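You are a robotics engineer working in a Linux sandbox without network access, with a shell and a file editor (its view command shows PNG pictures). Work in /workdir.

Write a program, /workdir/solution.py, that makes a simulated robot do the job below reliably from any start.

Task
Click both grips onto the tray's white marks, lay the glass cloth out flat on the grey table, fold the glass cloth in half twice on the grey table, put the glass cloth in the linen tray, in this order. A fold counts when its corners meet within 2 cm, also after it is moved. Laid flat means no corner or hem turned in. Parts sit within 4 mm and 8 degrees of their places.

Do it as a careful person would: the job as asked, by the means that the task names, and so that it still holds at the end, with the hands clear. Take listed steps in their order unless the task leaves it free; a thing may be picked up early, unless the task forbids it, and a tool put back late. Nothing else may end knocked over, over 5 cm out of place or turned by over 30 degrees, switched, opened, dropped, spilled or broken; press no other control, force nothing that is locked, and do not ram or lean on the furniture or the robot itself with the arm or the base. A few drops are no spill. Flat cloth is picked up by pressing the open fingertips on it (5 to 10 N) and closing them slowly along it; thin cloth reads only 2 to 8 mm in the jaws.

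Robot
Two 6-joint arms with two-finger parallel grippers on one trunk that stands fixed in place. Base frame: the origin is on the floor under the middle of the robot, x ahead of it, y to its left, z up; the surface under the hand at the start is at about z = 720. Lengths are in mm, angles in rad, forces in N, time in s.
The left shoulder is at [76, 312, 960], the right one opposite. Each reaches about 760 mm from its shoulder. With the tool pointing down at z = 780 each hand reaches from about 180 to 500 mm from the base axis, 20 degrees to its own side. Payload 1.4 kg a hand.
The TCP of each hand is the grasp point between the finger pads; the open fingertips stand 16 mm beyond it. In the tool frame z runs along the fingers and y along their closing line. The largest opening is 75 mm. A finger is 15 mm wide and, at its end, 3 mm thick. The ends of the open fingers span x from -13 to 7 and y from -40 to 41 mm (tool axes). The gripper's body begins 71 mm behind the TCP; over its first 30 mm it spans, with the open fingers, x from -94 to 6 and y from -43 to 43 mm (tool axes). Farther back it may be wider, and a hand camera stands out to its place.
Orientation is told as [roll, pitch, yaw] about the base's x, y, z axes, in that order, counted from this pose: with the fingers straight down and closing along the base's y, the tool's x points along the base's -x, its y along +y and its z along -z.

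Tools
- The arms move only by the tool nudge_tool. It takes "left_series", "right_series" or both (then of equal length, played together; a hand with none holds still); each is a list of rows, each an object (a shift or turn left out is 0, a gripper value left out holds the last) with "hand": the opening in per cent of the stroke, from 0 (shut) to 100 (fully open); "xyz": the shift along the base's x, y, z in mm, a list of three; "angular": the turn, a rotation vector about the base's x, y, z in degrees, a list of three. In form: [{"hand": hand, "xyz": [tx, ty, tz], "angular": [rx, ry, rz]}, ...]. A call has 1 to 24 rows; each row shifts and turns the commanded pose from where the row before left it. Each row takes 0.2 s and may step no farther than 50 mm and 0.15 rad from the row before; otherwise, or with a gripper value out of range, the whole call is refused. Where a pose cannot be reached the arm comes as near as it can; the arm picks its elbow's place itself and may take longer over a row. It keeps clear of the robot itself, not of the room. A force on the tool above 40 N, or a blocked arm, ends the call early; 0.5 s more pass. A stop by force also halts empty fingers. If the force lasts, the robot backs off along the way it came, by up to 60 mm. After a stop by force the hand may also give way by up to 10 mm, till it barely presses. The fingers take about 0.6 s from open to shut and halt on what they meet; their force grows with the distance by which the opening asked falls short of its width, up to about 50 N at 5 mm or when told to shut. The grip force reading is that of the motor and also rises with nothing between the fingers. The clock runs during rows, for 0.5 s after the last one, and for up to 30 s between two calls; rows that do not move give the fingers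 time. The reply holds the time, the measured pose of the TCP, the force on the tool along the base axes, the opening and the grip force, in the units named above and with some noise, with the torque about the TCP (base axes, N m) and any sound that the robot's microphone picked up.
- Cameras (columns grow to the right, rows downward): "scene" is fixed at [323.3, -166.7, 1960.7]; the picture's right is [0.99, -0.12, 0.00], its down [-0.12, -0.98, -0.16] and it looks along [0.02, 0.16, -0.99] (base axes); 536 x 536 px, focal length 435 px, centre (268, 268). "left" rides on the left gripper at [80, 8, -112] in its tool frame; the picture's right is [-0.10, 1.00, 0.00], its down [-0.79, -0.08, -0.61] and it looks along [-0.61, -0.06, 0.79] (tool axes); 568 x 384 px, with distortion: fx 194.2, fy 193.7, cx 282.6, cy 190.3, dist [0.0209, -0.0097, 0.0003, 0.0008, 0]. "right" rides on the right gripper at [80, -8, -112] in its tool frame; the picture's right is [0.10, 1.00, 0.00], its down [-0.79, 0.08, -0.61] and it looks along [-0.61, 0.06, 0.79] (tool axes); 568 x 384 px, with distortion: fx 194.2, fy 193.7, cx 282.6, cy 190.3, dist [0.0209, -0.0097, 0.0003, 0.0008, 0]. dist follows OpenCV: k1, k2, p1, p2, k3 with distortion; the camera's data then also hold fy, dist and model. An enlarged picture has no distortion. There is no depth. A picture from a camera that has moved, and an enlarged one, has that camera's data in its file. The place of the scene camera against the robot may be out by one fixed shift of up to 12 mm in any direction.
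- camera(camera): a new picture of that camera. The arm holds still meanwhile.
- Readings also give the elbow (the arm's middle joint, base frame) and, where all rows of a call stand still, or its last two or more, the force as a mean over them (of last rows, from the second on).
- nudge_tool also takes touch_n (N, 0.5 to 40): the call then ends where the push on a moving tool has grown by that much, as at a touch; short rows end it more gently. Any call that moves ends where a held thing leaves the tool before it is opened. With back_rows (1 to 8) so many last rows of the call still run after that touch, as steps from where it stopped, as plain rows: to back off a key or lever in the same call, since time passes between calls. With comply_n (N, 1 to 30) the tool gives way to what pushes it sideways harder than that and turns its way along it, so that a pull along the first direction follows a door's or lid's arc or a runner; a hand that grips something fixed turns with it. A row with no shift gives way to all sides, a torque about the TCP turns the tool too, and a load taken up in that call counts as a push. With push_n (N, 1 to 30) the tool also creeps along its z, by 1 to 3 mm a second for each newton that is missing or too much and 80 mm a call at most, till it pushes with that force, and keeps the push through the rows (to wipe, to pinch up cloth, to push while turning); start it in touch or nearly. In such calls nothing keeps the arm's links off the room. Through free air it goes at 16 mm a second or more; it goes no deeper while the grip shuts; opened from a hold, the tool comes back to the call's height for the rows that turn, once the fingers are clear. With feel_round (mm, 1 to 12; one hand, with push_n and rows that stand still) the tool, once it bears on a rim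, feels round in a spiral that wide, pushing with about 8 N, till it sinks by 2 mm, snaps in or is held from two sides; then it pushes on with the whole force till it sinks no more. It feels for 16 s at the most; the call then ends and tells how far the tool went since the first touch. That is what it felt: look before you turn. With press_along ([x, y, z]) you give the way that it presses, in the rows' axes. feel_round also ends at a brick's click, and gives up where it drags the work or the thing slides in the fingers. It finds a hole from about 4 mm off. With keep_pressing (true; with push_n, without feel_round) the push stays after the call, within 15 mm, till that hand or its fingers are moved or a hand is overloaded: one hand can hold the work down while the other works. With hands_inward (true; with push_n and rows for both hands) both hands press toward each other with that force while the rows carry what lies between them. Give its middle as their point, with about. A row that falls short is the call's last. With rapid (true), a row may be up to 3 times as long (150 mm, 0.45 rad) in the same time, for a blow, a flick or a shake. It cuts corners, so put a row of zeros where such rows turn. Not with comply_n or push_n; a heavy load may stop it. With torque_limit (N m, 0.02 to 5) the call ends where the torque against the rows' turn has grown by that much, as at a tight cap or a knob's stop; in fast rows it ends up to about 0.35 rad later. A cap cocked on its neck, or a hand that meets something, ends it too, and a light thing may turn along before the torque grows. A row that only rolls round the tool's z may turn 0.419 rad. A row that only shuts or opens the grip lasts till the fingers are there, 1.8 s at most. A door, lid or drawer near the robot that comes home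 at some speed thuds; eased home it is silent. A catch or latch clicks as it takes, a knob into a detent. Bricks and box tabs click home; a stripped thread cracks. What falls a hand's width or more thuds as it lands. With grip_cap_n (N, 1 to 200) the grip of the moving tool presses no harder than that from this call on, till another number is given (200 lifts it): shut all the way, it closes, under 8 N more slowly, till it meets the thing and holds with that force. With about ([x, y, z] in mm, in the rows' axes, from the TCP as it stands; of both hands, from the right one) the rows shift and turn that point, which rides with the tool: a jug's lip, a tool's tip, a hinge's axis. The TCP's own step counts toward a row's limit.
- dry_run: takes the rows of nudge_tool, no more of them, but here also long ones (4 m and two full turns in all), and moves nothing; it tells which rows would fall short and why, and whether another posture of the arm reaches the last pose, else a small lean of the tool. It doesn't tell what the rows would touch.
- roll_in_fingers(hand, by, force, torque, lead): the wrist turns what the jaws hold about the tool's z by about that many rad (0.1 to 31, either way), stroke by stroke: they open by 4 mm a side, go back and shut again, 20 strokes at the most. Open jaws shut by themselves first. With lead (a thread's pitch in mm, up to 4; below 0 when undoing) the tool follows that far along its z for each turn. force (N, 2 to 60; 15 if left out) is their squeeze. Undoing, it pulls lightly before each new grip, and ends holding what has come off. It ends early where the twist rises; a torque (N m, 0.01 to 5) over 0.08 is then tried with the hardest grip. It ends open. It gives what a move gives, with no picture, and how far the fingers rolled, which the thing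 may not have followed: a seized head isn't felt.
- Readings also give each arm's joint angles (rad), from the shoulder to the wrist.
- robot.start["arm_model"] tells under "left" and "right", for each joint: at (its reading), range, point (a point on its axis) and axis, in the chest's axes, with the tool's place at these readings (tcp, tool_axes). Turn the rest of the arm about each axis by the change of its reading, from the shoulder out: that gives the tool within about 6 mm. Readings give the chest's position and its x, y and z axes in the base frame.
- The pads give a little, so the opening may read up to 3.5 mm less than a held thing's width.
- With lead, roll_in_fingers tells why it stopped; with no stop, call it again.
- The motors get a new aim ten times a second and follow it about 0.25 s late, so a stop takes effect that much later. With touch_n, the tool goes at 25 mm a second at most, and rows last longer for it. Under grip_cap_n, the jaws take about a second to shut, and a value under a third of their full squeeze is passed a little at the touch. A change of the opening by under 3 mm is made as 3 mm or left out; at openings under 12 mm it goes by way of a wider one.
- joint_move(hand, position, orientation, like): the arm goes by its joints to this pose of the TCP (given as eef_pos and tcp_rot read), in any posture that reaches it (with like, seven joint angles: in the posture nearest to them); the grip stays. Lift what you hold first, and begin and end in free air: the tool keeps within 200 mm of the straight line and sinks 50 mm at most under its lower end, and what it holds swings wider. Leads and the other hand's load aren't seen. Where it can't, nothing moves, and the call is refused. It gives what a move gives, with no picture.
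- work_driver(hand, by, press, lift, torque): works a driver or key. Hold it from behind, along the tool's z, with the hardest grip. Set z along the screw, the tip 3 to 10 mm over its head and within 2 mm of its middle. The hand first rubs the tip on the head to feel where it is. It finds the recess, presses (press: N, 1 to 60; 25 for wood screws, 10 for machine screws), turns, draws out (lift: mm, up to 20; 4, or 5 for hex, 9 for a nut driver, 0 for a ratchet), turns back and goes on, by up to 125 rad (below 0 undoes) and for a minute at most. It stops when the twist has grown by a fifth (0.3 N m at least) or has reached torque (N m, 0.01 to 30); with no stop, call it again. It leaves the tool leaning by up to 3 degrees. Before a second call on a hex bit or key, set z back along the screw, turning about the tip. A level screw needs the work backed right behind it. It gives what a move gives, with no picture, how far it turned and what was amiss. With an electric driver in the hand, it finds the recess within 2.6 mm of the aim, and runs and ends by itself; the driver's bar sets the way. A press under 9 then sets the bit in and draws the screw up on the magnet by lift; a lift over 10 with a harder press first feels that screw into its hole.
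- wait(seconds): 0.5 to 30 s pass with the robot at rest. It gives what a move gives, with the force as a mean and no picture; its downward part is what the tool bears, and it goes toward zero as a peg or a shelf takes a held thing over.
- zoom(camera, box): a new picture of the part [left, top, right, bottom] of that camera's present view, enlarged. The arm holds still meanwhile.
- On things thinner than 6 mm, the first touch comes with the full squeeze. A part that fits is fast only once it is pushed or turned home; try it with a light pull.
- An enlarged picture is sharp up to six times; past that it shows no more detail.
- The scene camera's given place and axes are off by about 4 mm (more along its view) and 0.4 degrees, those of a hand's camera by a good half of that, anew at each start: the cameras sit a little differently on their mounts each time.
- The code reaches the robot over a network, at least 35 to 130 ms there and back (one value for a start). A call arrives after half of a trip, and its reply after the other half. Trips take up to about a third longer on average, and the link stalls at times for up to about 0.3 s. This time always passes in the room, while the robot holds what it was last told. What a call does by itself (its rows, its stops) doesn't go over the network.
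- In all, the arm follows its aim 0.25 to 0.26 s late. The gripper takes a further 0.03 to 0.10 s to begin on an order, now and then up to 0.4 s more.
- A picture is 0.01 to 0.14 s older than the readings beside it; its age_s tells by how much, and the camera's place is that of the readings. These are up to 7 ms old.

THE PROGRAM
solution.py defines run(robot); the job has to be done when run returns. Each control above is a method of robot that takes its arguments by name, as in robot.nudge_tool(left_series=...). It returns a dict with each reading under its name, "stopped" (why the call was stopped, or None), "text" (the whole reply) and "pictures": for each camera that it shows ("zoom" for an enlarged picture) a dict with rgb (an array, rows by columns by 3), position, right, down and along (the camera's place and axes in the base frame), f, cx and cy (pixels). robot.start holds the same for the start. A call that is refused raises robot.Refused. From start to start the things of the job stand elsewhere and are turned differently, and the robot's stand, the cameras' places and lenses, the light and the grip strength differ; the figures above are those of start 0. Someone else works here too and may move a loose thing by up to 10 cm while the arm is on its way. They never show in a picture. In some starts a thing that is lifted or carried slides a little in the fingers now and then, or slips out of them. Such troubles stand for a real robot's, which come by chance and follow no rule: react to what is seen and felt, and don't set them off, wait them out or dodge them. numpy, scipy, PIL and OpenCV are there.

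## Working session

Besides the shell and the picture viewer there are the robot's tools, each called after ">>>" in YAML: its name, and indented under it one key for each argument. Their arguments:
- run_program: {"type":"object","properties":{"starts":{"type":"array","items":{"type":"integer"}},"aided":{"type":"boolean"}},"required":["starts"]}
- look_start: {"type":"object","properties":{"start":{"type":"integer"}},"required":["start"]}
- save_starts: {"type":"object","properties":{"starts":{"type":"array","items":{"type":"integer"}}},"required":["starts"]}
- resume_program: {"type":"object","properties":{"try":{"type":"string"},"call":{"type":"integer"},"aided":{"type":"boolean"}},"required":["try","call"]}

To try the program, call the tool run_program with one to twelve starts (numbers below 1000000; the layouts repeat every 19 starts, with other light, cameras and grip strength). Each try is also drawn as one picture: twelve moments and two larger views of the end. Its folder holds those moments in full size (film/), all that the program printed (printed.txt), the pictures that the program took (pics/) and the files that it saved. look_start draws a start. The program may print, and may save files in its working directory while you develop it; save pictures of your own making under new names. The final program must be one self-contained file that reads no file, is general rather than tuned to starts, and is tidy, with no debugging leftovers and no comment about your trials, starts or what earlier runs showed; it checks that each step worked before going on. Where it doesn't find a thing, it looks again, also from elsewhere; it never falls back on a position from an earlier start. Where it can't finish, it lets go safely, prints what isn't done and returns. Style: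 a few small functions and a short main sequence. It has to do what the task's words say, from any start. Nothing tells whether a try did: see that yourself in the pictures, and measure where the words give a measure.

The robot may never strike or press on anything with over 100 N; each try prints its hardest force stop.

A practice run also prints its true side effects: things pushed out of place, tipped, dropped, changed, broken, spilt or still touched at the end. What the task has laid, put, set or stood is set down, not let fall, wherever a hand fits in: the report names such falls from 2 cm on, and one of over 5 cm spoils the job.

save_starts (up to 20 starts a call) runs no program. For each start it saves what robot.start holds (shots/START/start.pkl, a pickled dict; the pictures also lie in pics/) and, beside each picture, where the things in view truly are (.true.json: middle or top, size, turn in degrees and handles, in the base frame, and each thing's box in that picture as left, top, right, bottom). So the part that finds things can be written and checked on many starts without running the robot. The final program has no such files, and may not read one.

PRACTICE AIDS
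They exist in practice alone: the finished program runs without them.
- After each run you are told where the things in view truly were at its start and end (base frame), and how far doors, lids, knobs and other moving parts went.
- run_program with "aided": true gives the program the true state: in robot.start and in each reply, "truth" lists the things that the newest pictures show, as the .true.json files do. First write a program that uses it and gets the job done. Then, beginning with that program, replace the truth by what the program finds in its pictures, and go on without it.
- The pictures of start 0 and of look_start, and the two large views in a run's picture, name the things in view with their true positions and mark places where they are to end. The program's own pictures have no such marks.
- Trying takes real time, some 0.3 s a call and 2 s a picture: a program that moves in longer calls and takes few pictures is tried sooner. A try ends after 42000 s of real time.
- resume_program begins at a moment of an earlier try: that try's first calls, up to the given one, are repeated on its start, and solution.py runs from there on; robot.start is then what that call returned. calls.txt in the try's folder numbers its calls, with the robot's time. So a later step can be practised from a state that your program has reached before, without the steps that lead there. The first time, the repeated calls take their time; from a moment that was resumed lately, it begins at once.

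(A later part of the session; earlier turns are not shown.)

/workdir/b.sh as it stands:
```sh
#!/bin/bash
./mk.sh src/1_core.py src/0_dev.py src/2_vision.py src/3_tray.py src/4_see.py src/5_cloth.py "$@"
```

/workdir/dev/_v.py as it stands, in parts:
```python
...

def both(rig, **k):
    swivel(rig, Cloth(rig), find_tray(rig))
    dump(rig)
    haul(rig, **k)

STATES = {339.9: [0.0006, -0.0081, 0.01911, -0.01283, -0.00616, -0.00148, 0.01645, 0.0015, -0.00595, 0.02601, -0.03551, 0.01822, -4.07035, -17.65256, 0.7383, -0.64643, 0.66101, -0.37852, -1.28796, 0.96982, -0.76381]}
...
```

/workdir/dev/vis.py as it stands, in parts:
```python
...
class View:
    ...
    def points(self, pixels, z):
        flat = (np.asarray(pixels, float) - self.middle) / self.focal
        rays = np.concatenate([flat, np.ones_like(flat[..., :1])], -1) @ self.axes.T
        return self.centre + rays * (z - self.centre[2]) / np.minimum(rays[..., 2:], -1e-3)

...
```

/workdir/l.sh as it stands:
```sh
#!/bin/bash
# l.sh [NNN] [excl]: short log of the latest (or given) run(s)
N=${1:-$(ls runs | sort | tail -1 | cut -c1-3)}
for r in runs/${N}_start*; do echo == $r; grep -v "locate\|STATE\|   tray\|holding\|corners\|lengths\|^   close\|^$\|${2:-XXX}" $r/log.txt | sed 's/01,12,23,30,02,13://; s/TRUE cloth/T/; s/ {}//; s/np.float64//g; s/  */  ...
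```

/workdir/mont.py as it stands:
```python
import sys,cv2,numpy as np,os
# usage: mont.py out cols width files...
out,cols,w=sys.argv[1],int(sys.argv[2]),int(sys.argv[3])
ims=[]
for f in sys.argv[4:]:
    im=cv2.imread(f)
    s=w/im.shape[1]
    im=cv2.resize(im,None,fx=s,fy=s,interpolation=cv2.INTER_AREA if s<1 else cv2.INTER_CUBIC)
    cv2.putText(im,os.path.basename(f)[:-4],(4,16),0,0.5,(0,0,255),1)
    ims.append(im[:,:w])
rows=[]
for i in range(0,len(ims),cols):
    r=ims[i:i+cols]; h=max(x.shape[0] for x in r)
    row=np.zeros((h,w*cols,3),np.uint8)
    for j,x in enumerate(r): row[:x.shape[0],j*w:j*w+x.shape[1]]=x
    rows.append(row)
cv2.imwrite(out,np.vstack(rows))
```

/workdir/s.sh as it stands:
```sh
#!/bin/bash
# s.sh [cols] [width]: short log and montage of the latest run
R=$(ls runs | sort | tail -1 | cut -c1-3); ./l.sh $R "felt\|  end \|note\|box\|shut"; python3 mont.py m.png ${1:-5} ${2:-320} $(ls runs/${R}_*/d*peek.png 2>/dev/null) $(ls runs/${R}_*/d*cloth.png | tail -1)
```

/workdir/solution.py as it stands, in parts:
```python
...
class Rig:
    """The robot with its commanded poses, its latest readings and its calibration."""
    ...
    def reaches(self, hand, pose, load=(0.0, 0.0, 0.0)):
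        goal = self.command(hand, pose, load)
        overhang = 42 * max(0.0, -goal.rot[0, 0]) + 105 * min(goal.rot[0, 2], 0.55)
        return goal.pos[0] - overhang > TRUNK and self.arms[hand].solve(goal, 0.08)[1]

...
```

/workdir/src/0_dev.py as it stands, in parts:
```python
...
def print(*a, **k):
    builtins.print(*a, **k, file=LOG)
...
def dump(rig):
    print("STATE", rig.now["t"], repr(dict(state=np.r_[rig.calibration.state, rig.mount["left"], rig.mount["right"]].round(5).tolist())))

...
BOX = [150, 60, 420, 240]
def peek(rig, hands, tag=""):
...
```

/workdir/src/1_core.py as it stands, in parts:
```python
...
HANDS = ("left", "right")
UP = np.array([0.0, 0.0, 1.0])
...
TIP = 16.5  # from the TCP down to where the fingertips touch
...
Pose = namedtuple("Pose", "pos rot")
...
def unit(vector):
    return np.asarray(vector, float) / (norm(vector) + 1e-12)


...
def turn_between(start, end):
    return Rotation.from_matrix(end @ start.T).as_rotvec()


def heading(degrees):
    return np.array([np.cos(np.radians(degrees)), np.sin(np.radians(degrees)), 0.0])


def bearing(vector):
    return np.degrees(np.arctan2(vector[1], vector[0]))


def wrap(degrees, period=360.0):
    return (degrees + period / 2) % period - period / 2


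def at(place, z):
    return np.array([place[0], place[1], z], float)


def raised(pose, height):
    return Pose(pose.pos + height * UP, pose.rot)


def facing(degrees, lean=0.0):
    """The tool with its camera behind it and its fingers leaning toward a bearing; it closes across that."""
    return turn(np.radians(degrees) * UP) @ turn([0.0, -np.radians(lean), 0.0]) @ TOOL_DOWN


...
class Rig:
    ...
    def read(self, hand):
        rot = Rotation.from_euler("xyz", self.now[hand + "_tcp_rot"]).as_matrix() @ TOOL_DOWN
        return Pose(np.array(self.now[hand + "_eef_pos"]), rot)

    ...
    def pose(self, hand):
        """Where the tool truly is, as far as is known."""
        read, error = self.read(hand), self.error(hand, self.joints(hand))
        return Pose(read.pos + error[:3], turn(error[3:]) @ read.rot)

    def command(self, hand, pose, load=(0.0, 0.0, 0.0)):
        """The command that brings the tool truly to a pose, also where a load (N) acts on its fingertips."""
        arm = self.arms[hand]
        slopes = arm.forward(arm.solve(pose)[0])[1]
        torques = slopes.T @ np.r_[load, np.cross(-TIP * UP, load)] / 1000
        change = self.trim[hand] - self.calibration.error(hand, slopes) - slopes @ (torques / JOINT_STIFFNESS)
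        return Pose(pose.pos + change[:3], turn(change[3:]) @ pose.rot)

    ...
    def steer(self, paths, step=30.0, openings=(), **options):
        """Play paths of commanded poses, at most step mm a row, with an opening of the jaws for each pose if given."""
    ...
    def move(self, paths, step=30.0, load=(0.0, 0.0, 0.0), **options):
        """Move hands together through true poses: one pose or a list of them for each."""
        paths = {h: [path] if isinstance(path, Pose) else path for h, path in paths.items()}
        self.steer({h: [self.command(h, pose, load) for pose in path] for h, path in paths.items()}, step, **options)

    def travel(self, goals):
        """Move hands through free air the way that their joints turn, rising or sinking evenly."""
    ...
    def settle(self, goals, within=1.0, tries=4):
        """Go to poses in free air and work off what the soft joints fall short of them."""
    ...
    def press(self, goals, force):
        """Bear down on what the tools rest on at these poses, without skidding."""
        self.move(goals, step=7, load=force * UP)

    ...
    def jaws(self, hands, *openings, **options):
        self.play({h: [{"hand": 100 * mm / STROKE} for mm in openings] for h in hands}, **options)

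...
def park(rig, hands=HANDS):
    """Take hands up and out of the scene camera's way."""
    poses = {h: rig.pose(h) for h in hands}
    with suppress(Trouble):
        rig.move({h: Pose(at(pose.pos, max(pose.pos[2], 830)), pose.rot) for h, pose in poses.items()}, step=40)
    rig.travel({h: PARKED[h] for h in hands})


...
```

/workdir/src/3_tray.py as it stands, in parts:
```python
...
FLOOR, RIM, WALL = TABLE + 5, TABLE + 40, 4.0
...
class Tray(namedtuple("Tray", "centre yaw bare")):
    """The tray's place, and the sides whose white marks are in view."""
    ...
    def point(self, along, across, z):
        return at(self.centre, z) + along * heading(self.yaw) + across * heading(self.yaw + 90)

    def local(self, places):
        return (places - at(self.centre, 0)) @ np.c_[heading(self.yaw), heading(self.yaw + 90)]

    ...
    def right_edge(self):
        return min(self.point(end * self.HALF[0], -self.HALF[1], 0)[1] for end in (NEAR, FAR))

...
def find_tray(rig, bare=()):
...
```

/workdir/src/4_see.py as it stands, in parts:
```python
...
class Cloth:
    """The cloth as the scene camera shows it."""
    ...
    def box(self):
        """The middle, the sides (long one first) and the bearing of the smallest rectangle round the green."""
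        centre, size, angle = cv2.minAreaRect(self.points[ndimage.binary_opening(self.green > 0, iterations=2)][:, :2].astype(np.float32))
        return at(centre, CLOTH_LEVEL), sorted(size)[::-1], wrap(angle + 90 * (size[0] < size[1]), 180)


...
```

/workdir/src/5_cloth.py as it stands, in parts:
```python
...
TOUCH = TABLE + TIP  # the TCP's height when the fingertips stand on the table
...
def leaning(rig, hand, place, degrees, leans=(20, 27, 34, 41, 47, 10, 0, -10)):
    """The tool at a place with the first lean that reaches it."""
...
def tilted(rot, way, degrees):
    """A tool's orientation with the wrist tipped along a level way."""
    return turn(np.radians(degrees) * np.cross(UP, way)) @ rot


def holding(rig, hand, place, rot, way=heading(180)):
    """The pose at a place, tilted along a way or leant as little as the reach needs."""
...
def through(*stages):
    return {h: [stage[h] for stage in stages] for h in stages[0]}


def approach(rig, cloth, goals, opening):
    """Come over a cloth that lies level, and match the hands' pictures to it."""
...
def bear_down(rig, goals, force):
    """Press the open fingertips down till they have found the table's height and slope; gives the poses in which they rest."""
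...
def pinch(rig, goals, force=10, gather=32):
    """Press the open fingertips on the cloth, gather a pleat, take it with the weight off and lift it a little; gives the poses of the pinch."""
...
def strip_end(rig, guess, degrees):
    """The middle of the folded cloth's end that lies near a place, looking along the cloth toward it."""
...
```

View /workdir/m.png

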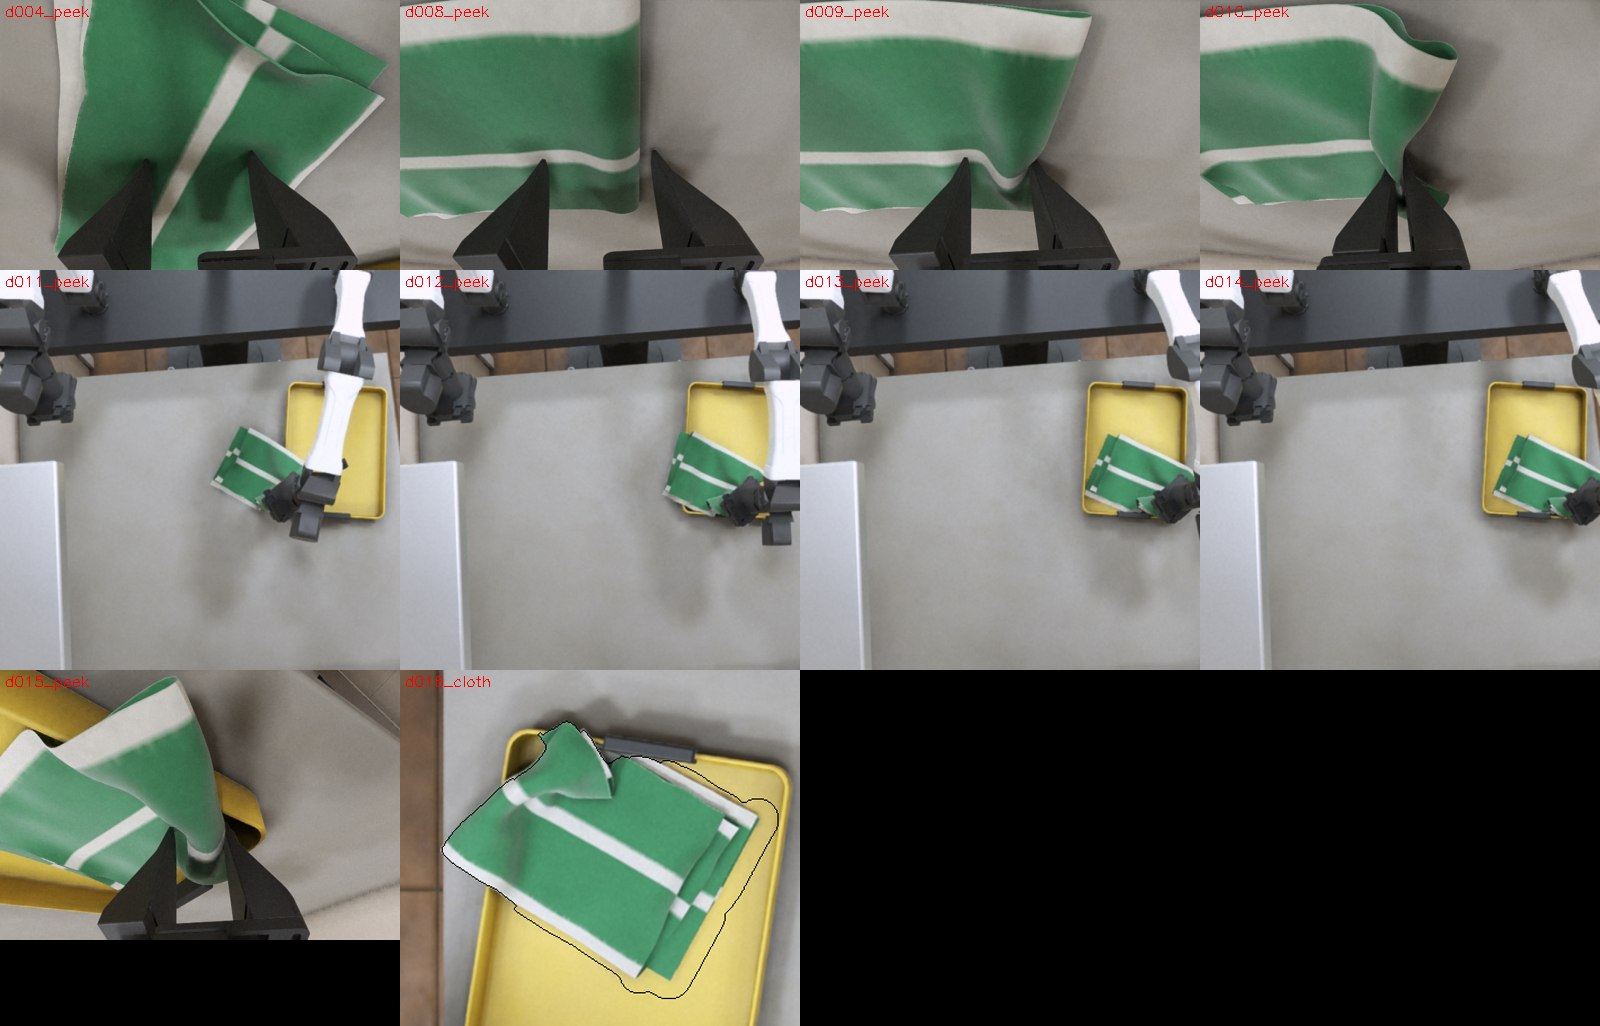

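```bash
cd /workdir
cat > dev/c1.py <<'EOF'
BOX[:] = [100, 20, 470, 270]
def swivel(rig, cloth, tray, spin, hand="right"):
    centre, size, line = cloth.box()
    hub = np.array([400.0, min(-110, tray.right_edge() - 220), 0])
    target = tray.point(85, -Tray.HALF[1] - 175, 0)
    def stage(place, degrees):
        return {hand: leaning(rig, hand, at(place, TOUCH + 4), degrees, (0, 10, 20, 27))}
    first = 0
    approach(rig, cloth, stage(centre, first), 70)
    bear_down(rig, stage(centre, first), 9)
    for k in range(2):
        rig.move(stage(hub, -spin / 4 if k == 0 else -spin / 4), step=15, load=9 * UP) if False else None
    rig.move(through(stage(hub, first), *(stage(hub, first + d) for d in np.linspace(0, spin / 2, 6)[1:])), step=15, load=9 * UP)
    peek(rig, [hand], "turned")
    rig.move({hand: [raised(rig.pose(hand), height) for height in (0, 30)]}, step=12)
    last = 10
    rig.travel({hand: raised(stage(hub, last - spin / 2)[hand], 30)})
    bear_down(rig, stage(hub, last - spin / 2), 9)
    rig.move(through(*(stage(hub, last - d) for d in np.linspace(spin / 2, 0, 6)[1:]), stage(target, last)), step=15, load=9 * UP)
    peek(rig, [hand], "turned")
    rig.move({hand: [raised(rig.pose(hand), height) for height in (0, 45)]}, step=12)
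    park(rig, [hand])

def tractrix(points, degrees, length=170):
    out = []
    for a, b in zip(points, points[1:]):
        for k in range(1, 21):
            step = (b - a)[:2] / 20
            degrees += np.degrees(step @ heading(degrees + 90)[:2] / length)
            if k % 5 == 0: out.append((a + (b - a) * k / 20, degrees))
    return out

def haul(rig, opening=42, inset=14, height=45, lead=0):
    tray, cloth = find_tray(rig), Cloth(rig)
    centre, size, line = cloth.box()
    line = wrap(line - 90, 180)
    print("   box", centre, size, line, tray.local(centre))
    way = heading(line + 90)
    end = strip_end(rig, centre + size[0] / 2 * way, line + 90)
    upright = leaning(rig, "left", at(end - inset * way, TOUCH + 2), line, (10, 0, 20, 27, 34))
    goals = {"left": Pose(upright.pos, tilted(upright.rot, way, np.degrees(4 / opening)))}
    rig.travel({"right": Pose(np.array([340.0, -335.0, 1020.0]), facing(0, 28))})
    approach(rig, cloth, goals, opening)
    start = pinch(rig, goals, force=13, gather=60)["left"].pos
    a, c = tray.local(start)
    top = RIM + TIP + height
    path = tractrix([at(start, TOUCH + 22), tray.point(a - 2, c + 10, top), tray.point(55, -60, top), tray.point(25, 100, top - 20), tray.point(-60, 70, RIM + TIP + 5), tray.point(-130, 20, FLOOR + TIP + 20)], line + 90)
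    poses = [holding(rig, "left", place, facing(degrees - 90 + lead * max(0, k - 11) / 8, 10)) for k, (place, degrees) in enumerate(path)]
    print("   headings", [round(d) for _, d in path])
    for k in (0, 8, 12, 16):
        rig.move({"left": poses[k:k + (8 if k == 0 else 4)]}, step=12)
        peek(rig, [], f"leg {k}")
    rig.move({"left": raised(poses[-1], -15)}, step=12)
    rig.jaws(["left"], 20, 35, 50)
    peek(rig, ["left"], "open")
    rig.move({"left": raised(poses[-1], 60)}, step=12)
    park(rig)

def both(rig, spin=190, **k):
    cloth, tray = Cloth(rig), find_tray(rig)
    swivel(rig, cloth, tray, spin + tray.yaw - wrap(cloth.box()[2] - 90, 180))
    dump(rig)
    haul(rig, **k)
EOF
./x4.py c1 "lambda rig: both(rig)" 110_start43:6
```

```text
110_start43 resume at ['350', '339.9', 's', 'nudge_tool']
built
```

>>> resume_program:
  try: "110_start43"
  call: 350
  aided: true

```text
start 43: the program ran to its end; ended at 388 s after 46 calls; force stops 0; side effects: none; picture: runs/115_start43/film.png
truly, at the start (base frame, mm): linen tray middle [447.0, 250.0, 740.0], turned -99.0 degrees; tray grip middle [401.0, 278.0, 736.0], turned -99.0 degrees; tray grip middle [493.0, 222.0, 736.0], turned -99.0 degrees; glass cloth middle [489.0, -268.0, 738.0], its own corners [[434.0, -154.0, 721.0], [576.0, -178.0, 721.0], [482.0, -300.0, 743.0], [325.0, -360.0, 722.0]], 30% lying open; grey table top [597.0, -61.0, 720.0], turned -90.0 degrees; linen tray top [447.0, 250.0, 725.0], turned -9.0 degrees
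truly, at the end (base frame, mm): linen tray middle [447.0, 253.0, 740.0], turned -99.0 degrees; tray grip middle [285.0, 277.0, 759.0], turned -99.0 degrees; tray grip middle [608.0, 228.0, 759.0], turned -99.0 degrees; glass cloth middle [435.0, -58.0, 723.0], its own corners [[303.0, -120.0, 722.0], [305.0, -112.0, 721.0], [309.0, -103.0, 733.0], [305.0, -105.0, 730.0]], 27% lying open; grey table top [597.0, -61.0, 720.0], turned -90.0 degrees; linen tray top [447.0, 253.0, 725.0], turned -9.0 degrees
FAILED Trouble('a place on the cloth is out of reach')
```

```bash
cd /workdir && ./s.sh 4 400
```

```text
== runs/115_start43
 T [[343, 20, 722], [351, 19, 721], [363, 18, 732], [358, 21, 729]] 0.26 739.0 [ 8.1 16.3 6.6 16.6 22.4 10.8]
 peek turned [[391, -152, 745]] c0 [322 6 722] 0-3 [-14 -2 -7] 1-2 [-12 0 -11] 0-1 [-8 0 1] 3-2 [-6 2 -3]
 peek turned [[448, -92, 739]] c0 [ 302 -120 722] 0-3 [ -3 -15 -8] 1-2 [ -5 -9 -12] 0-1 [-2 -8 1] 3-2 [-4 -2 -3]
 T [[303, -120, 722], [305, -112, 721], [309, -103, 733], [305, -105, 730]] 0.27 739.0 [ 8.3 15.5 5.4 17.1 21.1 11.4]
Traceback (most recent call last):
 File "solution.py", line 1348, in run
 TESTS(rig)
 ~~~~~^^^^^
 File "solution.py", line 1342, in <lambda>
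 TESTS = lambda rig: both(rig)
 ~~~~^^^^^
 File "solution.py", line 1339, in both
 haul(rig, **k)
 ~~~~^^^^^^^^^^
 File "solution.py", line 1316, in haul
 upright = leaning(rig, "left", at(end - inset * way, TOUCH + 2), line, (10, 0, 20, 27, 34))
 File "solution.py", line 936, in leaning
 raise Trouble("a place on the cloth is out of reach")
<run_path>.Trouble: a place on the cloth is out of reach
 T [[303, -120, 722], [305, -112, 721], [309, -103, 733], [305, -105, 730]] 0.27 739.0 [ 8.3 15.5 5.4 17.1 21.1 11.4]
```

View /workdir/m.png

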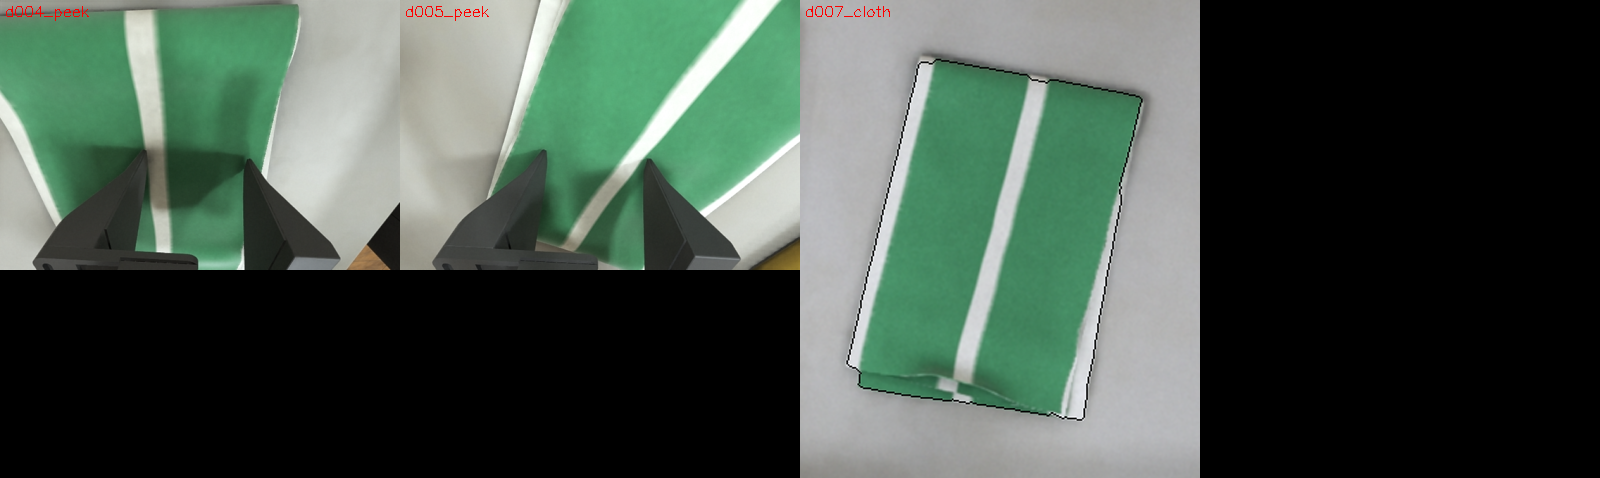

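```bash
cd /workdir; ls dev | tr '\n' ' '; cat > dev/reach2.py <<'EOF'
import sys, pickle, numpy as np
sys.path.insert(0, "/workdir"); import os; os.chdir("/tmp")
import solution as S
class R: pass
r = R(); r.start = pickle.load(open("/workdir/shots/43/start.pkl", "rb"))
rig = S.Rig(r)
for deg in (0, 15, 30):
  print("right hand facing", deg)
  for x in (340, 380, 420, 460):
    row = []
    for y in (0, 40, 80, 120, 160, 200):
        ok = [l for l in range(0, 51, 5) if rig.reaches("right", S.Pose(np.array([x, y, S.TOUCH]), S.facing(deg, l))) and rig.reaches("right", S.Pose(np.array([x, y, S.TOUCH + 80]), S.facing(deg, l)))]
        row.append(f"{y}:{ok[0]}-{ok[-1]}" if ok else f"{y}:-")
    print(x, row)
import glob, json
out = []
for s in range(40, 59):
    d = pickle.load(open(f"/workdir/shots/{s}/start.pkl", "rb"))
    t = [t for t in json.load(open(glob.glob(f"/workdir/shots/{s}/pics/*scene.true.json")[0])) if True]
    t = t["things"] if isinstance(t, dict) else t
    t = [k for k in t if k["name"] == "linen tray" and "centre" in k][0]
    out.append((int(t["centre"][0]), int(t["centre"][1]), int(S.wrap(t["yaw"] + 90, 180))))
print(out)
EOF
python3 dev/reach2.py
```

```text
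_nog.py _v.py a1.py a2.py a3.py act.py b1.py b2.py b3.py c1.py c2.py c3.py c4.py c5.py c6.py c7.py e1.py e2.py e3.py e4.py e5.py e6.py f1.py fitcal.py fitcal2.py g1.py g2.py k1.py k2.py k3.py k4.py k5.py k6.py kin.py lib.py occ.py p1.py p2.py p3.py q1.py q2.py q3.py q4.py q5.py q6.py r1.py r2.py r3.py r4.py reach2.py reach3.py s1.py s2.py s3.py s4.py sp.py t1.py t2.py t3.py v1.py v2.py vis.py x1.py x2.py x3.py x4.py x5.py y1.py y2.py y3.py y4.py y5.py y6.py y7.py y8.py y9.py z1.py z2.py right hand facing 0
340 ['0:0-50', '40:0-50', '80:0-50', '120:5-50', '160:20-50', '200:40-50']
380 ['0:0-50', '40:0-50', '80:5-50', '120:15-50', '160:30-50', '200:45-50']
420 ['0:0-50', '40:5-50', '80:15-50', '120:25-50', '160:35-50', '200:50-50']
460 ['0:5-50', '40:15-50', '80:20-50', '120:30-50', '160:45-50', '200:-']
right hand facing 15
340 ['0:0-50', '40:0-50', '80:0-50', '120:5-50', '160:20-50', '200:30-50']
380 ['0:0-50', '40:0-50', '80:5-50', '120:15-50', '160:25-50', '200:35-50']
420 ['0:0-50', '40:5-50', '80:15-50', '120:20-50', '160:30-50', '200:40-50']
460 ['0:5-50', '40:15-50', '80:20-50', '120:30-50', '160:35-50', '200:45-50']
right hand facing 30
340 ['0:0-50', '40:0-50', '80:0-50', '120:10-50', '160:15-50', '200:25-50']
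380 ['0:0-50', '40:0-50', '80:5-50', '120:15-50', '160:20-50', '200:30-50']
420 ['0:0-50', '40:5-50', '80:15-50', '120:20-50', '160:30-50', '200:35-50']
460 ['0:5-50', '40:15-50', '80:20-50', '120:25-50', '160:35-50', '200:40-50']Traceback (most recent call last):
  File "/workdir/dev/reach2.py", line 21, in <module>
    t = [k for k in t if k["name"] == "linen tray" and "centre" in k][0]
                         ~^^^^^^^^
TypeError: string indices must be integers, not 'str'
```

```bash
cd /workdir && python3 - <<'EOF'
import re
s = open("dev/c1.py").read()
a, b = s.index("def swivel"), s.index("def tractrix")
s = s[:a] + '''def swivel(rig, cloth, axis, spin, shift):
    """Turn the packet about its middle under the open fingertips, and then slide it."""
    centre = cloth.box()[0]
    stages = [(centre, axis + share * spin) for share in np.linspace(0, 1, 7)] + [(centre + shift, axis + spin)]
    options = []
    for hand, side in product(HANDS, (-90, 90)):
        with suppress(Trouble):
            options.append((hand, [leaning(rig, hand, at(middle + 60 * heading(way), TOUCH + 4), way + side, (0, 10, 20, 27, 34)) for middle, way in stages]))
    hand, poses = min(options, key=lambda option: sum(pose.rot[2, 2] + 0.05 * pose.rot[0, 0] for pose in option[1]))
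    print("   swivel", hand, round(axis), round(spin), shift, [round(np.degrees(np.arccos(-p.rot[2, 2]))) for p in poses], len(options))
    approach(rig, cloth, {hand: poses[0]}, 50)
    bear_down(rig, {hand: poses[0]}, 6)
    rig.steer({hand: [rig.command(hand, pose, 5 * UP - 2.5 * unit(pose.pos - last.pos)) for last, pose in zip(poses, poses[1:])]}, step=15)
    print("   lag", rig.pose(hand).pos - poses[-1].pos, np.degrees(turn_between(poses[-1].rot, rig.pose(hand).rot)))
    peek(rig, [hand], "turned")
    rig.move({hand: [raised(rig.pose(hand), height) for height in (0, 45)]}, step=12)
    park(rig, [hand])

def turn_round(rig):
    axis = -90
    for _ in range(5):
        cloth, tray = Cloth(rig), find_tray(rig)
        centre, size, line = cloth.box()
        axis += wrap(line - axis, 180)
        left = wrap(tray.yaw + 90 - axis + 130) - 130
        shift = (tray.point(55, -290, 0) - centre) @ heading(tray.yaw)
        print("   axis", round(axis), "left", round(left), "shift", round(shift), tray.local(centre))
        if abs(left) < 10 and abs(shift) < 20:
            return
        spin = max(left, -100)
        swivel(rig, cloth, axis, spin, (spin == left) * shift * heading(tray.yaw))
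        axis += 0.8 * spin

''' + s[b:]
s = s[:s.index("def both")] + '''def both(rig, **k):
    turn_round(rig)
    dump(rig)
    haul(rig, **k)
'''
s = s.replace("tray.point(55, -60, top), tray.point(25, 100, top - 20), tray.point(-60, 70, RIM + TIP + 5), tray.point(-130, 20, FLOOR + TIP + 20)", "tray.point(55, -60, top), tray.point(50, 100, top), tray.point(-70, 95, RIM + TIP + 25), tray.point(-135, 20, FLOOR + TIP + 20)")
open("dev/c1.py", "w").write(s)
EOF
./x4.py c1 "lambda rig: both(rig)" 110_start43:6
```

```text
110_start43 resume at ['350', '339.9', 's', 'nudge_tool']
built
```

>>> resume_program:
  try: "110_start43"
  call: 350
  aided: true

```text
start 43: the program ran to its end; ended at 355 s after 15 calls; force stops 0; side effects: none; picture: runs/116_start43/film.png
truly, at the start (base frame, mm): linen tray middle [447.0, 250.0, 740.0], turned -99.0 degrees; tray grip middle [401.0, 278.0, 736.0], turned -99.0 degrees; tray grip middle [493.0, 222.0, 736.0], turned -99.0 degrees; glass cloth middle [489.0, -268.0, 738.0], its own corners [[434.0, -154.0, 721.0], [576.0, -178.0, 721.0], [482.0, -300.0, 743.0], [325.0, -360.0, 722.0]], 30% lying open; grey table top [597.0, -61.0, 720.0], turned -90.0 degrees; linen tray top [447.0, 250.0, 725.0], turned -9.0 degrees
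truly, at the end (base frame, mm): linen tray middle [447.0, 253.0, 740.0], turned -99.0 degrees; tray grip middle [285.0, 277.0, 759.0], turned -99.0 degrees; tray grip middle [608.0, 228.0, 759.0], turned -99.0 degrees; glass cloth middle [433.0, -95.0, 723.0], its own corners [[343.0, 20.0, 722.0], [351.0, 19.0, 721.0], [363.0, 18.0, 732.0], [358.0, 21.0, 729.0]], 26% lying open; grey table top [597.0, -61.0, 720.0], turned -90.0 degrees; linen tray top [447.0, 253.0, 725.0], turned -9.0 degrees
FAILED Trouble('a place is out of reach')
```

```bash
cd /workdir && ./s.sh 4 400
```

```text
== runs/116_start43
 T [[343, 20, 722], [351, 19, 721], [363, 18, 732], [358, 21, 729]] 0.26 739.0 [ 8.1 16.3 6.6 16.6 22.4 10.8]
 axis -92 left -187 shift 16 [ 39.4 -339.1]
 swivel left -92 -100 [ 0. -0. 0.] [34, 27, 20, 20, 20, 10, 0, 0] 1
s.items()})
 ~~~~~~~~^^^^^^^^^^^^^^^^^^^^^^^^^^^^^^^^^^^^^^^^^^^^^^^^^^^^
 File "solution.py", line 222, in move
 self.steer({h: [self.command(h, pose, load) for pose in path] for h, path in paths.items()}, step, **options)
 ~~~~~~~~~~^^^^^^^^^^^^^^^^^^^^^^^^^^^^^^^^^^^^^^^^^^^^^^^^^^^^^^^^^^^^^^^^^^^^^^^^^^^^^^^^^^^^^^^^^^^^^^^^^^^
 File "solution.py", line 217, in steer
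 self.play(rows, **options)
 ~~~~~~~~~^^^^^^^^^^^^^^^^^
 File "solution.py", line 205, in play
 raise Trouble(self.now["stopped"] or "a place is out of reach")
<run_path>.Trouble: a place is out of reach
 T [[343, 20, 722], [351, 19, 721], [363, 18, 732], [358, 21, 729]] 0.26 739.0 [ 8.1 16.3 6.6 16.6 22.4 10.8]
```

View /workdir/m.png

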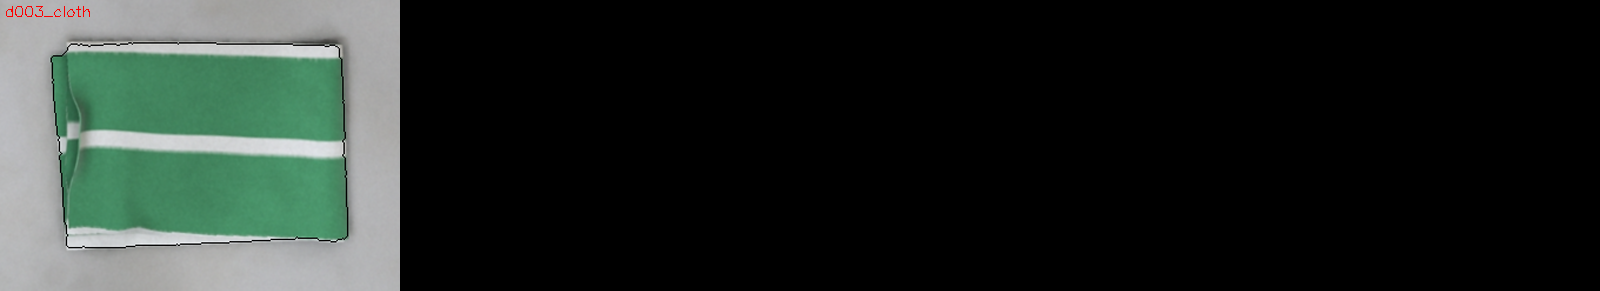

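```bash
cd /workdir && cat > dev/reach2.py <<'EOF'
import sys, pickle, numpy as np
sys.path.insert(0, "/workdir"); import os; os.chdir("/tmp")
import solution as S
class R: pass
r = R(); r.start = pickle.load(open("/workdir/shots/43/start.pkl", "rb"))
rig = S.Rig(r)
print(rig.arms["right"].low, rig.arms["right"].high)
for x, y in ((430, -150), (380, -90), (380, 60), (430, 0), (430, 120), (490, -90), (490, 60)):
    for hand in S.HANDS:
        row = []
        for deg in range(-150, 151, 30):
            ok = [l for l in (0, 10, 20, 27, 34, -10, -20) if rig.reaches(hand, S.Pose(np.array([x, y, S.TOUCH]), S.facing(deg, l))) and rig.reaches(hand, S.Pose(np.array([x, y, S.TOUCH + 90]), S.facing(deg, l)))]
            row.append(f"{ok[0]:4d}" if ok else "   .")
        print(x, y, hand[0], *row)
import glob, json
out = []
for s in range(40, 59):
    t = json.load(open(glob.glob(f"/workdir/shots/{s}/pics/*scene.true.json")[0]))
    t = [v for v in t.values() if isinstance(v, list)][0] if isinstance(t, dict) else t
    t = [k for k in t if k["name"] == "linen tray" and "centre" in k][0]
    out.append((int(t["centre"][0]), int(t["centre"][1]), int(S.wrap(t["yaw"] + 90, 180))))
print(out)
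EOF
python3 dev/reach2.py; tail -3 runs/116_start43/calls.txt | cut -c1-200; grep -h "note" runs/116_start43/log.txt | cut -c1-400
```

```text
[-2.6 -1.5  0.  -1.5  0.  -2.1] [3.  2.1 3.1 1.5 3.1 2.1]
430 -150 l    .    .   34   27   27   34    .    .    .    .    .
430 -150 r    .    .    0    0    0    0    0    0    0    0    .
380 -90 l    0    0   10   10   10   10    0    0    .    .    .
380 -90 r    .    .  -20    0    0    0    0    0    0    0    0
380 60 l    0    0    0    0    0    0    0    0    .    .    .
380 60 r    .    .    .    0    0    0   10   10    0    0    0
430 0 l    0    0    0    0    0    0    0    0    .    .    .
430 0 r    .    .    .    0    0    0    0    0    0    0    0
430 120 l  -20    0    0    0    0    0    0    0    0    .    .
430 120 r    .    .    .    .    .   27   20   20   27    .    .
490 -90 l    .    .   34   27   27   34    .    .    .    .    .
490 -90 r    .    .    0    0    0    0    0    0    0    0    .
490 60 l  -10    0    0   10   10   10    0    0  -10    .    .
490 60 r    .    .    .    .    .   27   20   20   27    .    .
[(405, 291, 10), (454, 299, -3), (390, 259, 1), (447, 250, -9), (392, 369, -1), (392, 319, -1), (446, 254, 3), (505, 218, -2), (401, 353, -2), (392, 298, 4), (499, 259, -5), (394, 358, -4), (449, 234, 6), (442, 255, 1), (400, 364, -4), (397, 372, -1), (442, 273, 0), (442, 261, 0), (440, 248, -1)]
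363 354.9 s nudge_tool
364 354.9 s zoom
365 355.0 s zoom
   note: 347.7 ['left hand out of reach, approached as far as the arm can: row 1 (row 1: the arm would meet the other arm; short by 11.0 mm and 0.017 rad)']
```

```bash
cd /workdir; python3 - <<'EOF'
s = open("dev/c1.py").read()
a, b = s.index("    stages = [(centre, axis"), s.index("    approach(rig, cloth, {hand: poses[0]}")
s = s[:a] + '''    hand = "left" if centre[1] > -20 else "right"
    options = []
    for first, side in product(range(0, 360, 30), (-90, 90)):
        stages = [(centre, first + share * spin) for share in np.linspace(0, 1, 7)]
        with suppress(Trouble):
            options.append([leaning(rig, hand, at(middle + 48 * heading(way), TOUCH + 4), way + side, (0, 10, -10, 20)) for middle, way in stages])
    poses = min(options, key=lambda poses: sum(pose.rot[2, 2] + 0.02 * pose.rot[0, 0] + pose.pos[0] / 5000 for pose in poses))
    print("   swivel", hand, round(axis), round(spin), shift, [(round(bearing(-p.rot[:, 0])), round(np.degrees(np.arccos(-p.rot[2, 2])))) for p in poses[::3]], poses[0].pos - centre, len(options))
''' + s[b:]
s = s.replace("if abs(left) < 10 and abs(shift) < 20:", "if abs(left) < 12:").replace("approach(rig, cloth, {hand: poses[0]}, 50)", "approach(rig, cloth, {hand: poses[0]}, 45)")
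open("dev/c1.py", "w").write(s)
EOF
./x4.py c1 "lambda rig: both(rig)" 110_start43:6
```

```text
110_start43 resume at ['350', '339.9', 's', 'nudge_tool']
built
```

>>> resume_program:
  try: "110_start43"
  call: 350
  aided: true

```text
start 43: the program ran to its end; ended at 471 s after 119 calls; force stops 0; side effects: none; picture: runs/117_start43/film.png
truly, at the start (base frame, mm): linen tray middle [447.0, 250.0, 740.0], turned -99.0 degrees; tray grip middle [401.0, 278.0, 736.0], turned -99.0 degrees; tray grip middle [493.0, 222.0, 736.0], turned -99.0 degrees; glass cloth middle [489.0, -268.0, 738.0], its own corners [[434.0, -154.0, 721.0], [576.0, -178.0, 721.0], [482.0, -300.0, 743.0], [325.0, -360.0, 722.0]], 30% lying open; grey table top [597.0, -61.0, 720.0], turned -90.0 degrees; linen tray top [447.0, 250.0, 725.0], turned -9.0 degrees
truly, at the end (base frame, mm): linen tray middle [440.0, 254.0, 740.0], turned -98.0 degrees; tray grip middle [279.0, 277.0, 759.0], turned -98.0 degrees; tray grip middle [602.0, 231.0, 759.0], turned -98.0 degrees; glass cloth middle [393.0, 258.0, 734.0], its own corners [[536.0, 241.0, 727.0], [536.0, 240.0, 726.0], [518.0, 238.0, 740.0], [520.0, 237.0, 737.0]], 22% lying open; grey table top [597.0, -61.0, 720.0], turned -90.0 degrees; linen tray top [440.0, 254.0, 725.0], turned -8.0 degrees
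```

```bash
cd /workdir && ./s.sh 4 400
```

```text
== runs/117_start43
 T [[343, 20, 722], [351, 19, 721], [363, 18, 732], [358, 21, 729]] 0.26 739.0 [ 8.1 16.3 6.6 16.6 22.4 10.8]
 axis -92 left -187 shift 16 [ 39.5 -339.1]
 swivel right -92 -100 [ 0. -0. 0.] [(30, 0), (-20, 0), (-70, 0)] [ 24. -41.6 18.5] 9
 lag [-6.9 6.6 1.1] [1. 1.3 0.6]
 peek turned [[377, -118, 742]] c0 [410 69 722] 0-3 [-13 9 -7] 1-2 [ -9 9 -11] 0-1 [-6 5 1] 3-2 [-2 5 -3]
 T [[410, 70, 722], [415, 65, 721], [425, 56, 733], [422, 61, 730]] 0.27 739.0 [ 7.1 18. 6.6 17. 23.3 12.1]
 axis -132 left -147 shift 48 [ 7.4 -327.4]
 swivel right -132 -100 [ 0. -0. 0.] [(30, 0), (-20, 0), (-70, 0)] [ 24. -41.6 18.5] 10
 lag [-5.7 6.6 1.6] [1.3 0.7 0.5]
 peek turned [[348, -102, 742]] c0 [523 1 722] 0-3 [ 1 22 -9] 1-2 [ 3 20 -12] 0-1 [2 7 1] 3-2 [ 4 5 -2]
 T [[523, 0, 722], [521, -6, 721], [518, -26, 733], [522, -21, 731]] 0.26 739.0 [ 6.4 23.5 6.7 22.9 28.7 18.1]
 axis -195 left -84 shift 65 [ -10.4 -316.1]
 swivel right -195 -84 [64.7 -9.8 0. ] [(60, 0), (18, 0), (-24, 0)] [-41.6 24. 18.5] 11
 lag [11.1 1.5 -0.8] [ 0. -2.9 0. ]
 peek turned [[414, -32, 740]] c0 [ 504 -169 722] 0-3 [21 5 -9] 1-2 [ 20 3 -12] 0-1 [7 0 1] 3-2 [ 6 -2 -2]
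 T [[504, -169, 722], [497, -169, 721], [477, -172, 733], [483, -174, 731]] 0.26 738.0 [ 7.1 23.5 6.6 23.4 29.3 17.9]
 axis -269 left -10 shift 49 [ 5.8 -309.9]
 T [[504, -169, 722], [497, -169, 721], [477, -172, 733], [483, -174, 731]] 0.26 738.0 [ 7.1 23.5 6.6 23.4 29.3 17.9]
 peek pressed [[403, 27, 739]] c0 [ 504 -169 722] 0-3 [21 5 -9] 1-2 [ 20 3 -12] 0-1 [7 0 1] 3-2 [ 6 -2 -2]
 peek gathered [[404, 20, 739]] c0 [ 501 -166 722] 0-3 [21 3 -9] 1-2 [ 19 2 -13] 0-1 [ 7 -1 1] 3-2 [ 5 -2 -3]
 peek pinched [3.4] [[399, 25, 754]] c0 [ 501 -165 722] 0-3 [ 20 1 -10] 1-2 [ 18 -2 -13] 0-1 [7 0 1] 3-2 [ 5 -3 -2]
 headings [92, 92, 92, 92, 85, 79, 75, 71, 74, 76, 77, 79, 89, 99, 108, 117, 125, 134, 142, 150]
 peek leg 0 [] c0 [496 -29 722] 0-3 [18 -7 -9] 1-2 [ 16 -9 -12] 0-1 [ 6 -3 1] 3-2 [ 4 -5 -2]
 peek leg 8 [] c0 [542 128 727] 0-3 [ 14 -12 -8] 1-2 [ 13 -19 -11] 0-1 [2 2 1] 3-2 [ 1 -5 -2]
 peek leg 12 [] c0 [553 198 727] 0-3 [18 -3 -8] 1-2 [ 21 -9 -11] 0-1 [1 3 1] 3-2 [ 4 -3 -2]
 peek leg 16 [] c0 [540 238 748] 0-3 [16 4 5] 1-2 [20 -1 0] 0-1 [0 3 2] 3-2 [ 4 -2 -3]
 peek open [[331, 269, 753]] c0 [541 240 727] 0-3 [17 4 -9] 1-2 [ 17 2 -14] 0-1 [1 2 1] 3-2 [ 1 0 -4]
 T [[536, 241, 727], [536, 240, 726], [518, 238, 740], [520, 237, 737]] 0.22 765.0 [ 1.4 22.9 3.7 19.3 22.4 19.6]
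```

View /workdir/m.png

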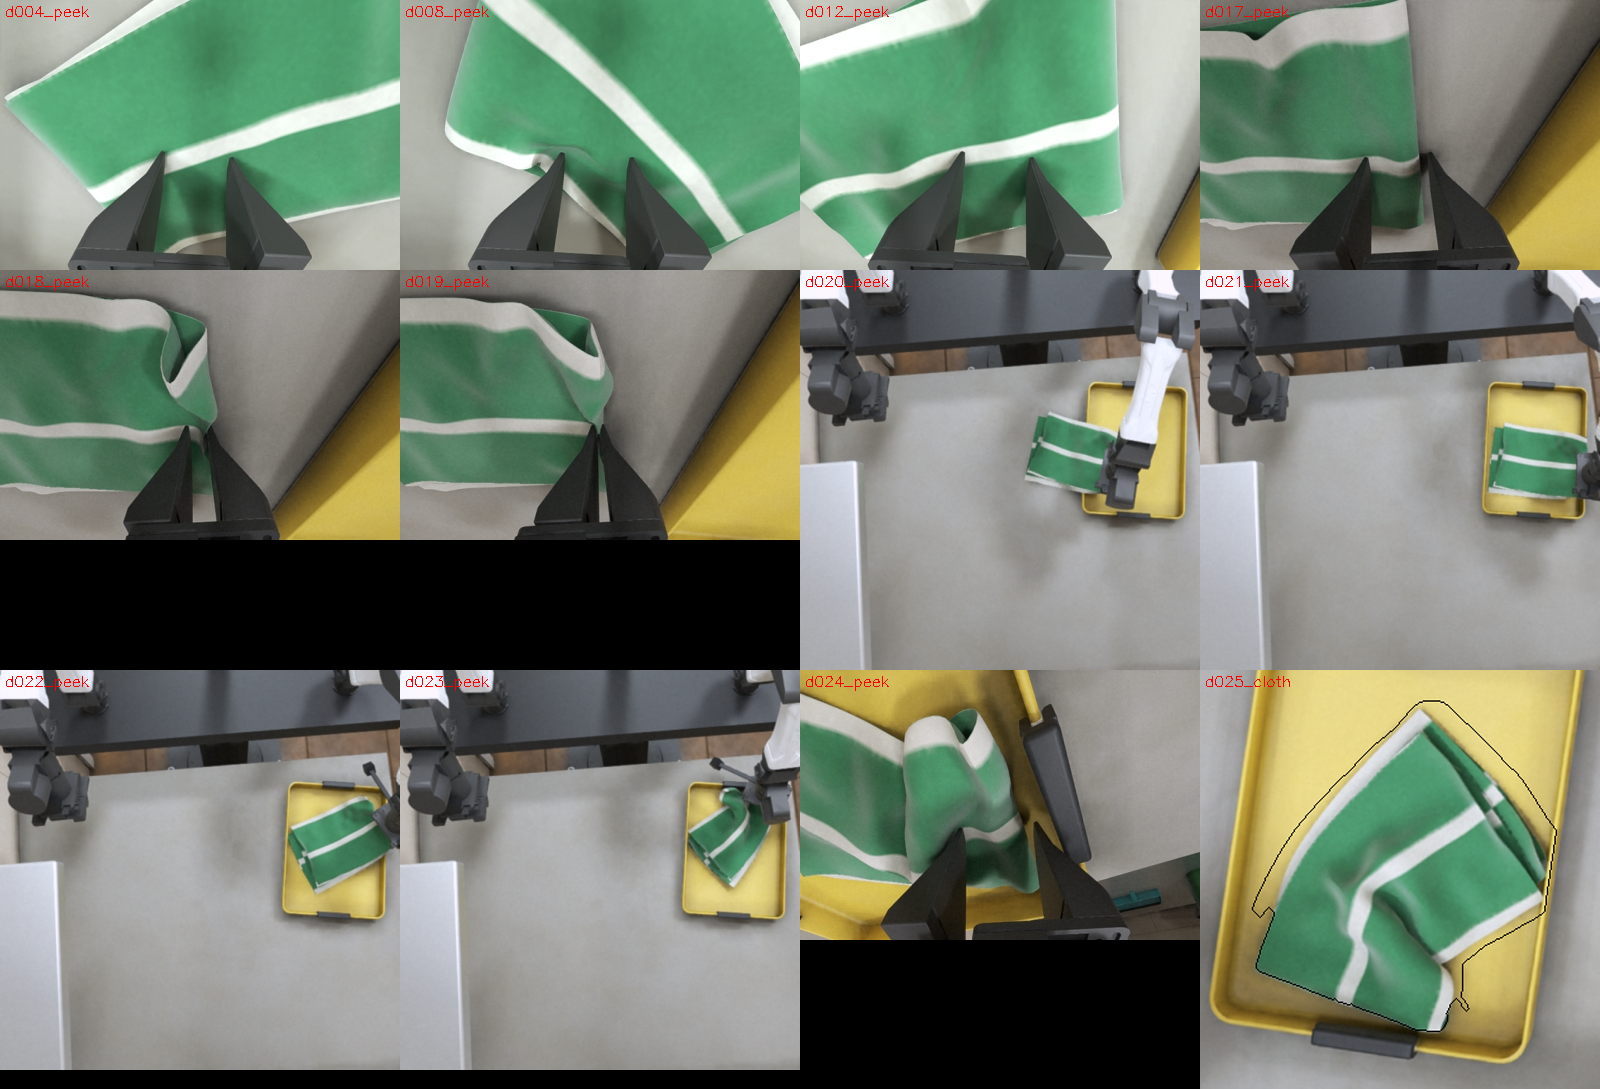

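```bash
cd /workdir
cat > dev/c1.py <<'EOF'
BOX[:] = [100, 20, 470, 270]
def swing_round(rig, cloth, tray):
    """Draw the packet's closed end round under the fingertips, till it points at the tray."""
    centre, size, line = cloth.box()
    start = at(centre + 75 * heading(wrap(line - 90, 180) - 90), TOUCH + 4)
    hub = at((390, tray.right_edge() - 245), TOUCH + 4)
    poses = [holding(rig, "right", start, facing(-30, 10))]
    poses += [holding(rig, "right", hub + 140 * heading(angle), facing(-30 + 0.5 * (angle + 90), 15)) for angle in range(-90, 71, 20)]
    approach(rig, cloth, {"right": poses[0]}, 16)
    rig.settle({"right": raised(poses[0], 8)}, within=2, tries=2)
    rig.move({"right": raised(poses[0], 1)}, step=8)
    rig.press({"right": poses[0]}, 6)
    rig.move({"right": poses[1:]}, step=20, load=6 * UP)
    print("   lag", rig.pose("right").pos - poses[-1].pos, np.degrees(turn_between(poses[-1].rot, rig.pose("right").rot)))
    peek(rig, ["right"], "turned")
    rig.move({"right": [raised(rig.pose("right"), height) for height in (0, 45)]}, step=12)
    park(rig, ["right"])

def haul(rig, opening=42, inset=14, height=45, far=100, back=0):
    tray, cloth = find_tray(rig), Cloth(rig)
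    centre, size, line = cloth.box()
    line = wrap(line - 90, 180)
    print("   packet", centre, size, line, tray.local(centre))
    way = heading(line + 90)
    end = strip_end(rig, centre + size[0] / 2 * way, line + 90)
    upright = leaning(rig, "left", at(end - inset * way, TOUCH + 2), line, (10, 0, 20, 27, 34))
    goals = {"left": Pose(upright.pos, tilted(upright.rot, way, np.degrees(4 / opening)))}
    approach(rig, cloth, goals, opening)
    start = pinch(rig, goals, force=13, gather=60)["left"].pos
    a, c = tray.local(start)
    def over(along, across, z, share=1.0):
        return holding(rig, "left", tray.point(along, across, z + TIP), facing(line + share * (tray.yaw - line), 10))
    rig.move({"left": [over(a, c + 10, RIM + height, 0.1), over(0, -60, RIM + height, 0.7), over(0, far, RIM + height)]}, step=12)
    peek(rig, [], "in")
    rig.move({"left": [over(0, far + 10, RIM + 8), over(0, far + 10 - back, RIM + 4)]}, step=12)
    peek(rig, [], "low")
    rig.jaws(["left"], 14, 24, 24)
    peek(rig, ["left"], "open")
    rig.move({"left": over(0, far + 10 - back, RIM + 70)}, step=12)
    park(rig)

def both(rig, **k):
    swing_round(rig, Cloth(rig), find_tray(rig))
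    dump(rig)
    haul(rig, **k)
EOF
./x4.py c1 "lambda rig: both(rig)" 110_start43:6 110_start41:7 110_start44:8
```

```text
110_start43 resume at ['350', '339.9', 's', 'nudge_tool']
110_start41 resume at ['432', '425.2', 's', 'nudge_tool']
110_start44 resume at ['511', '503.3', 's', 'nudge_tool']
built
```

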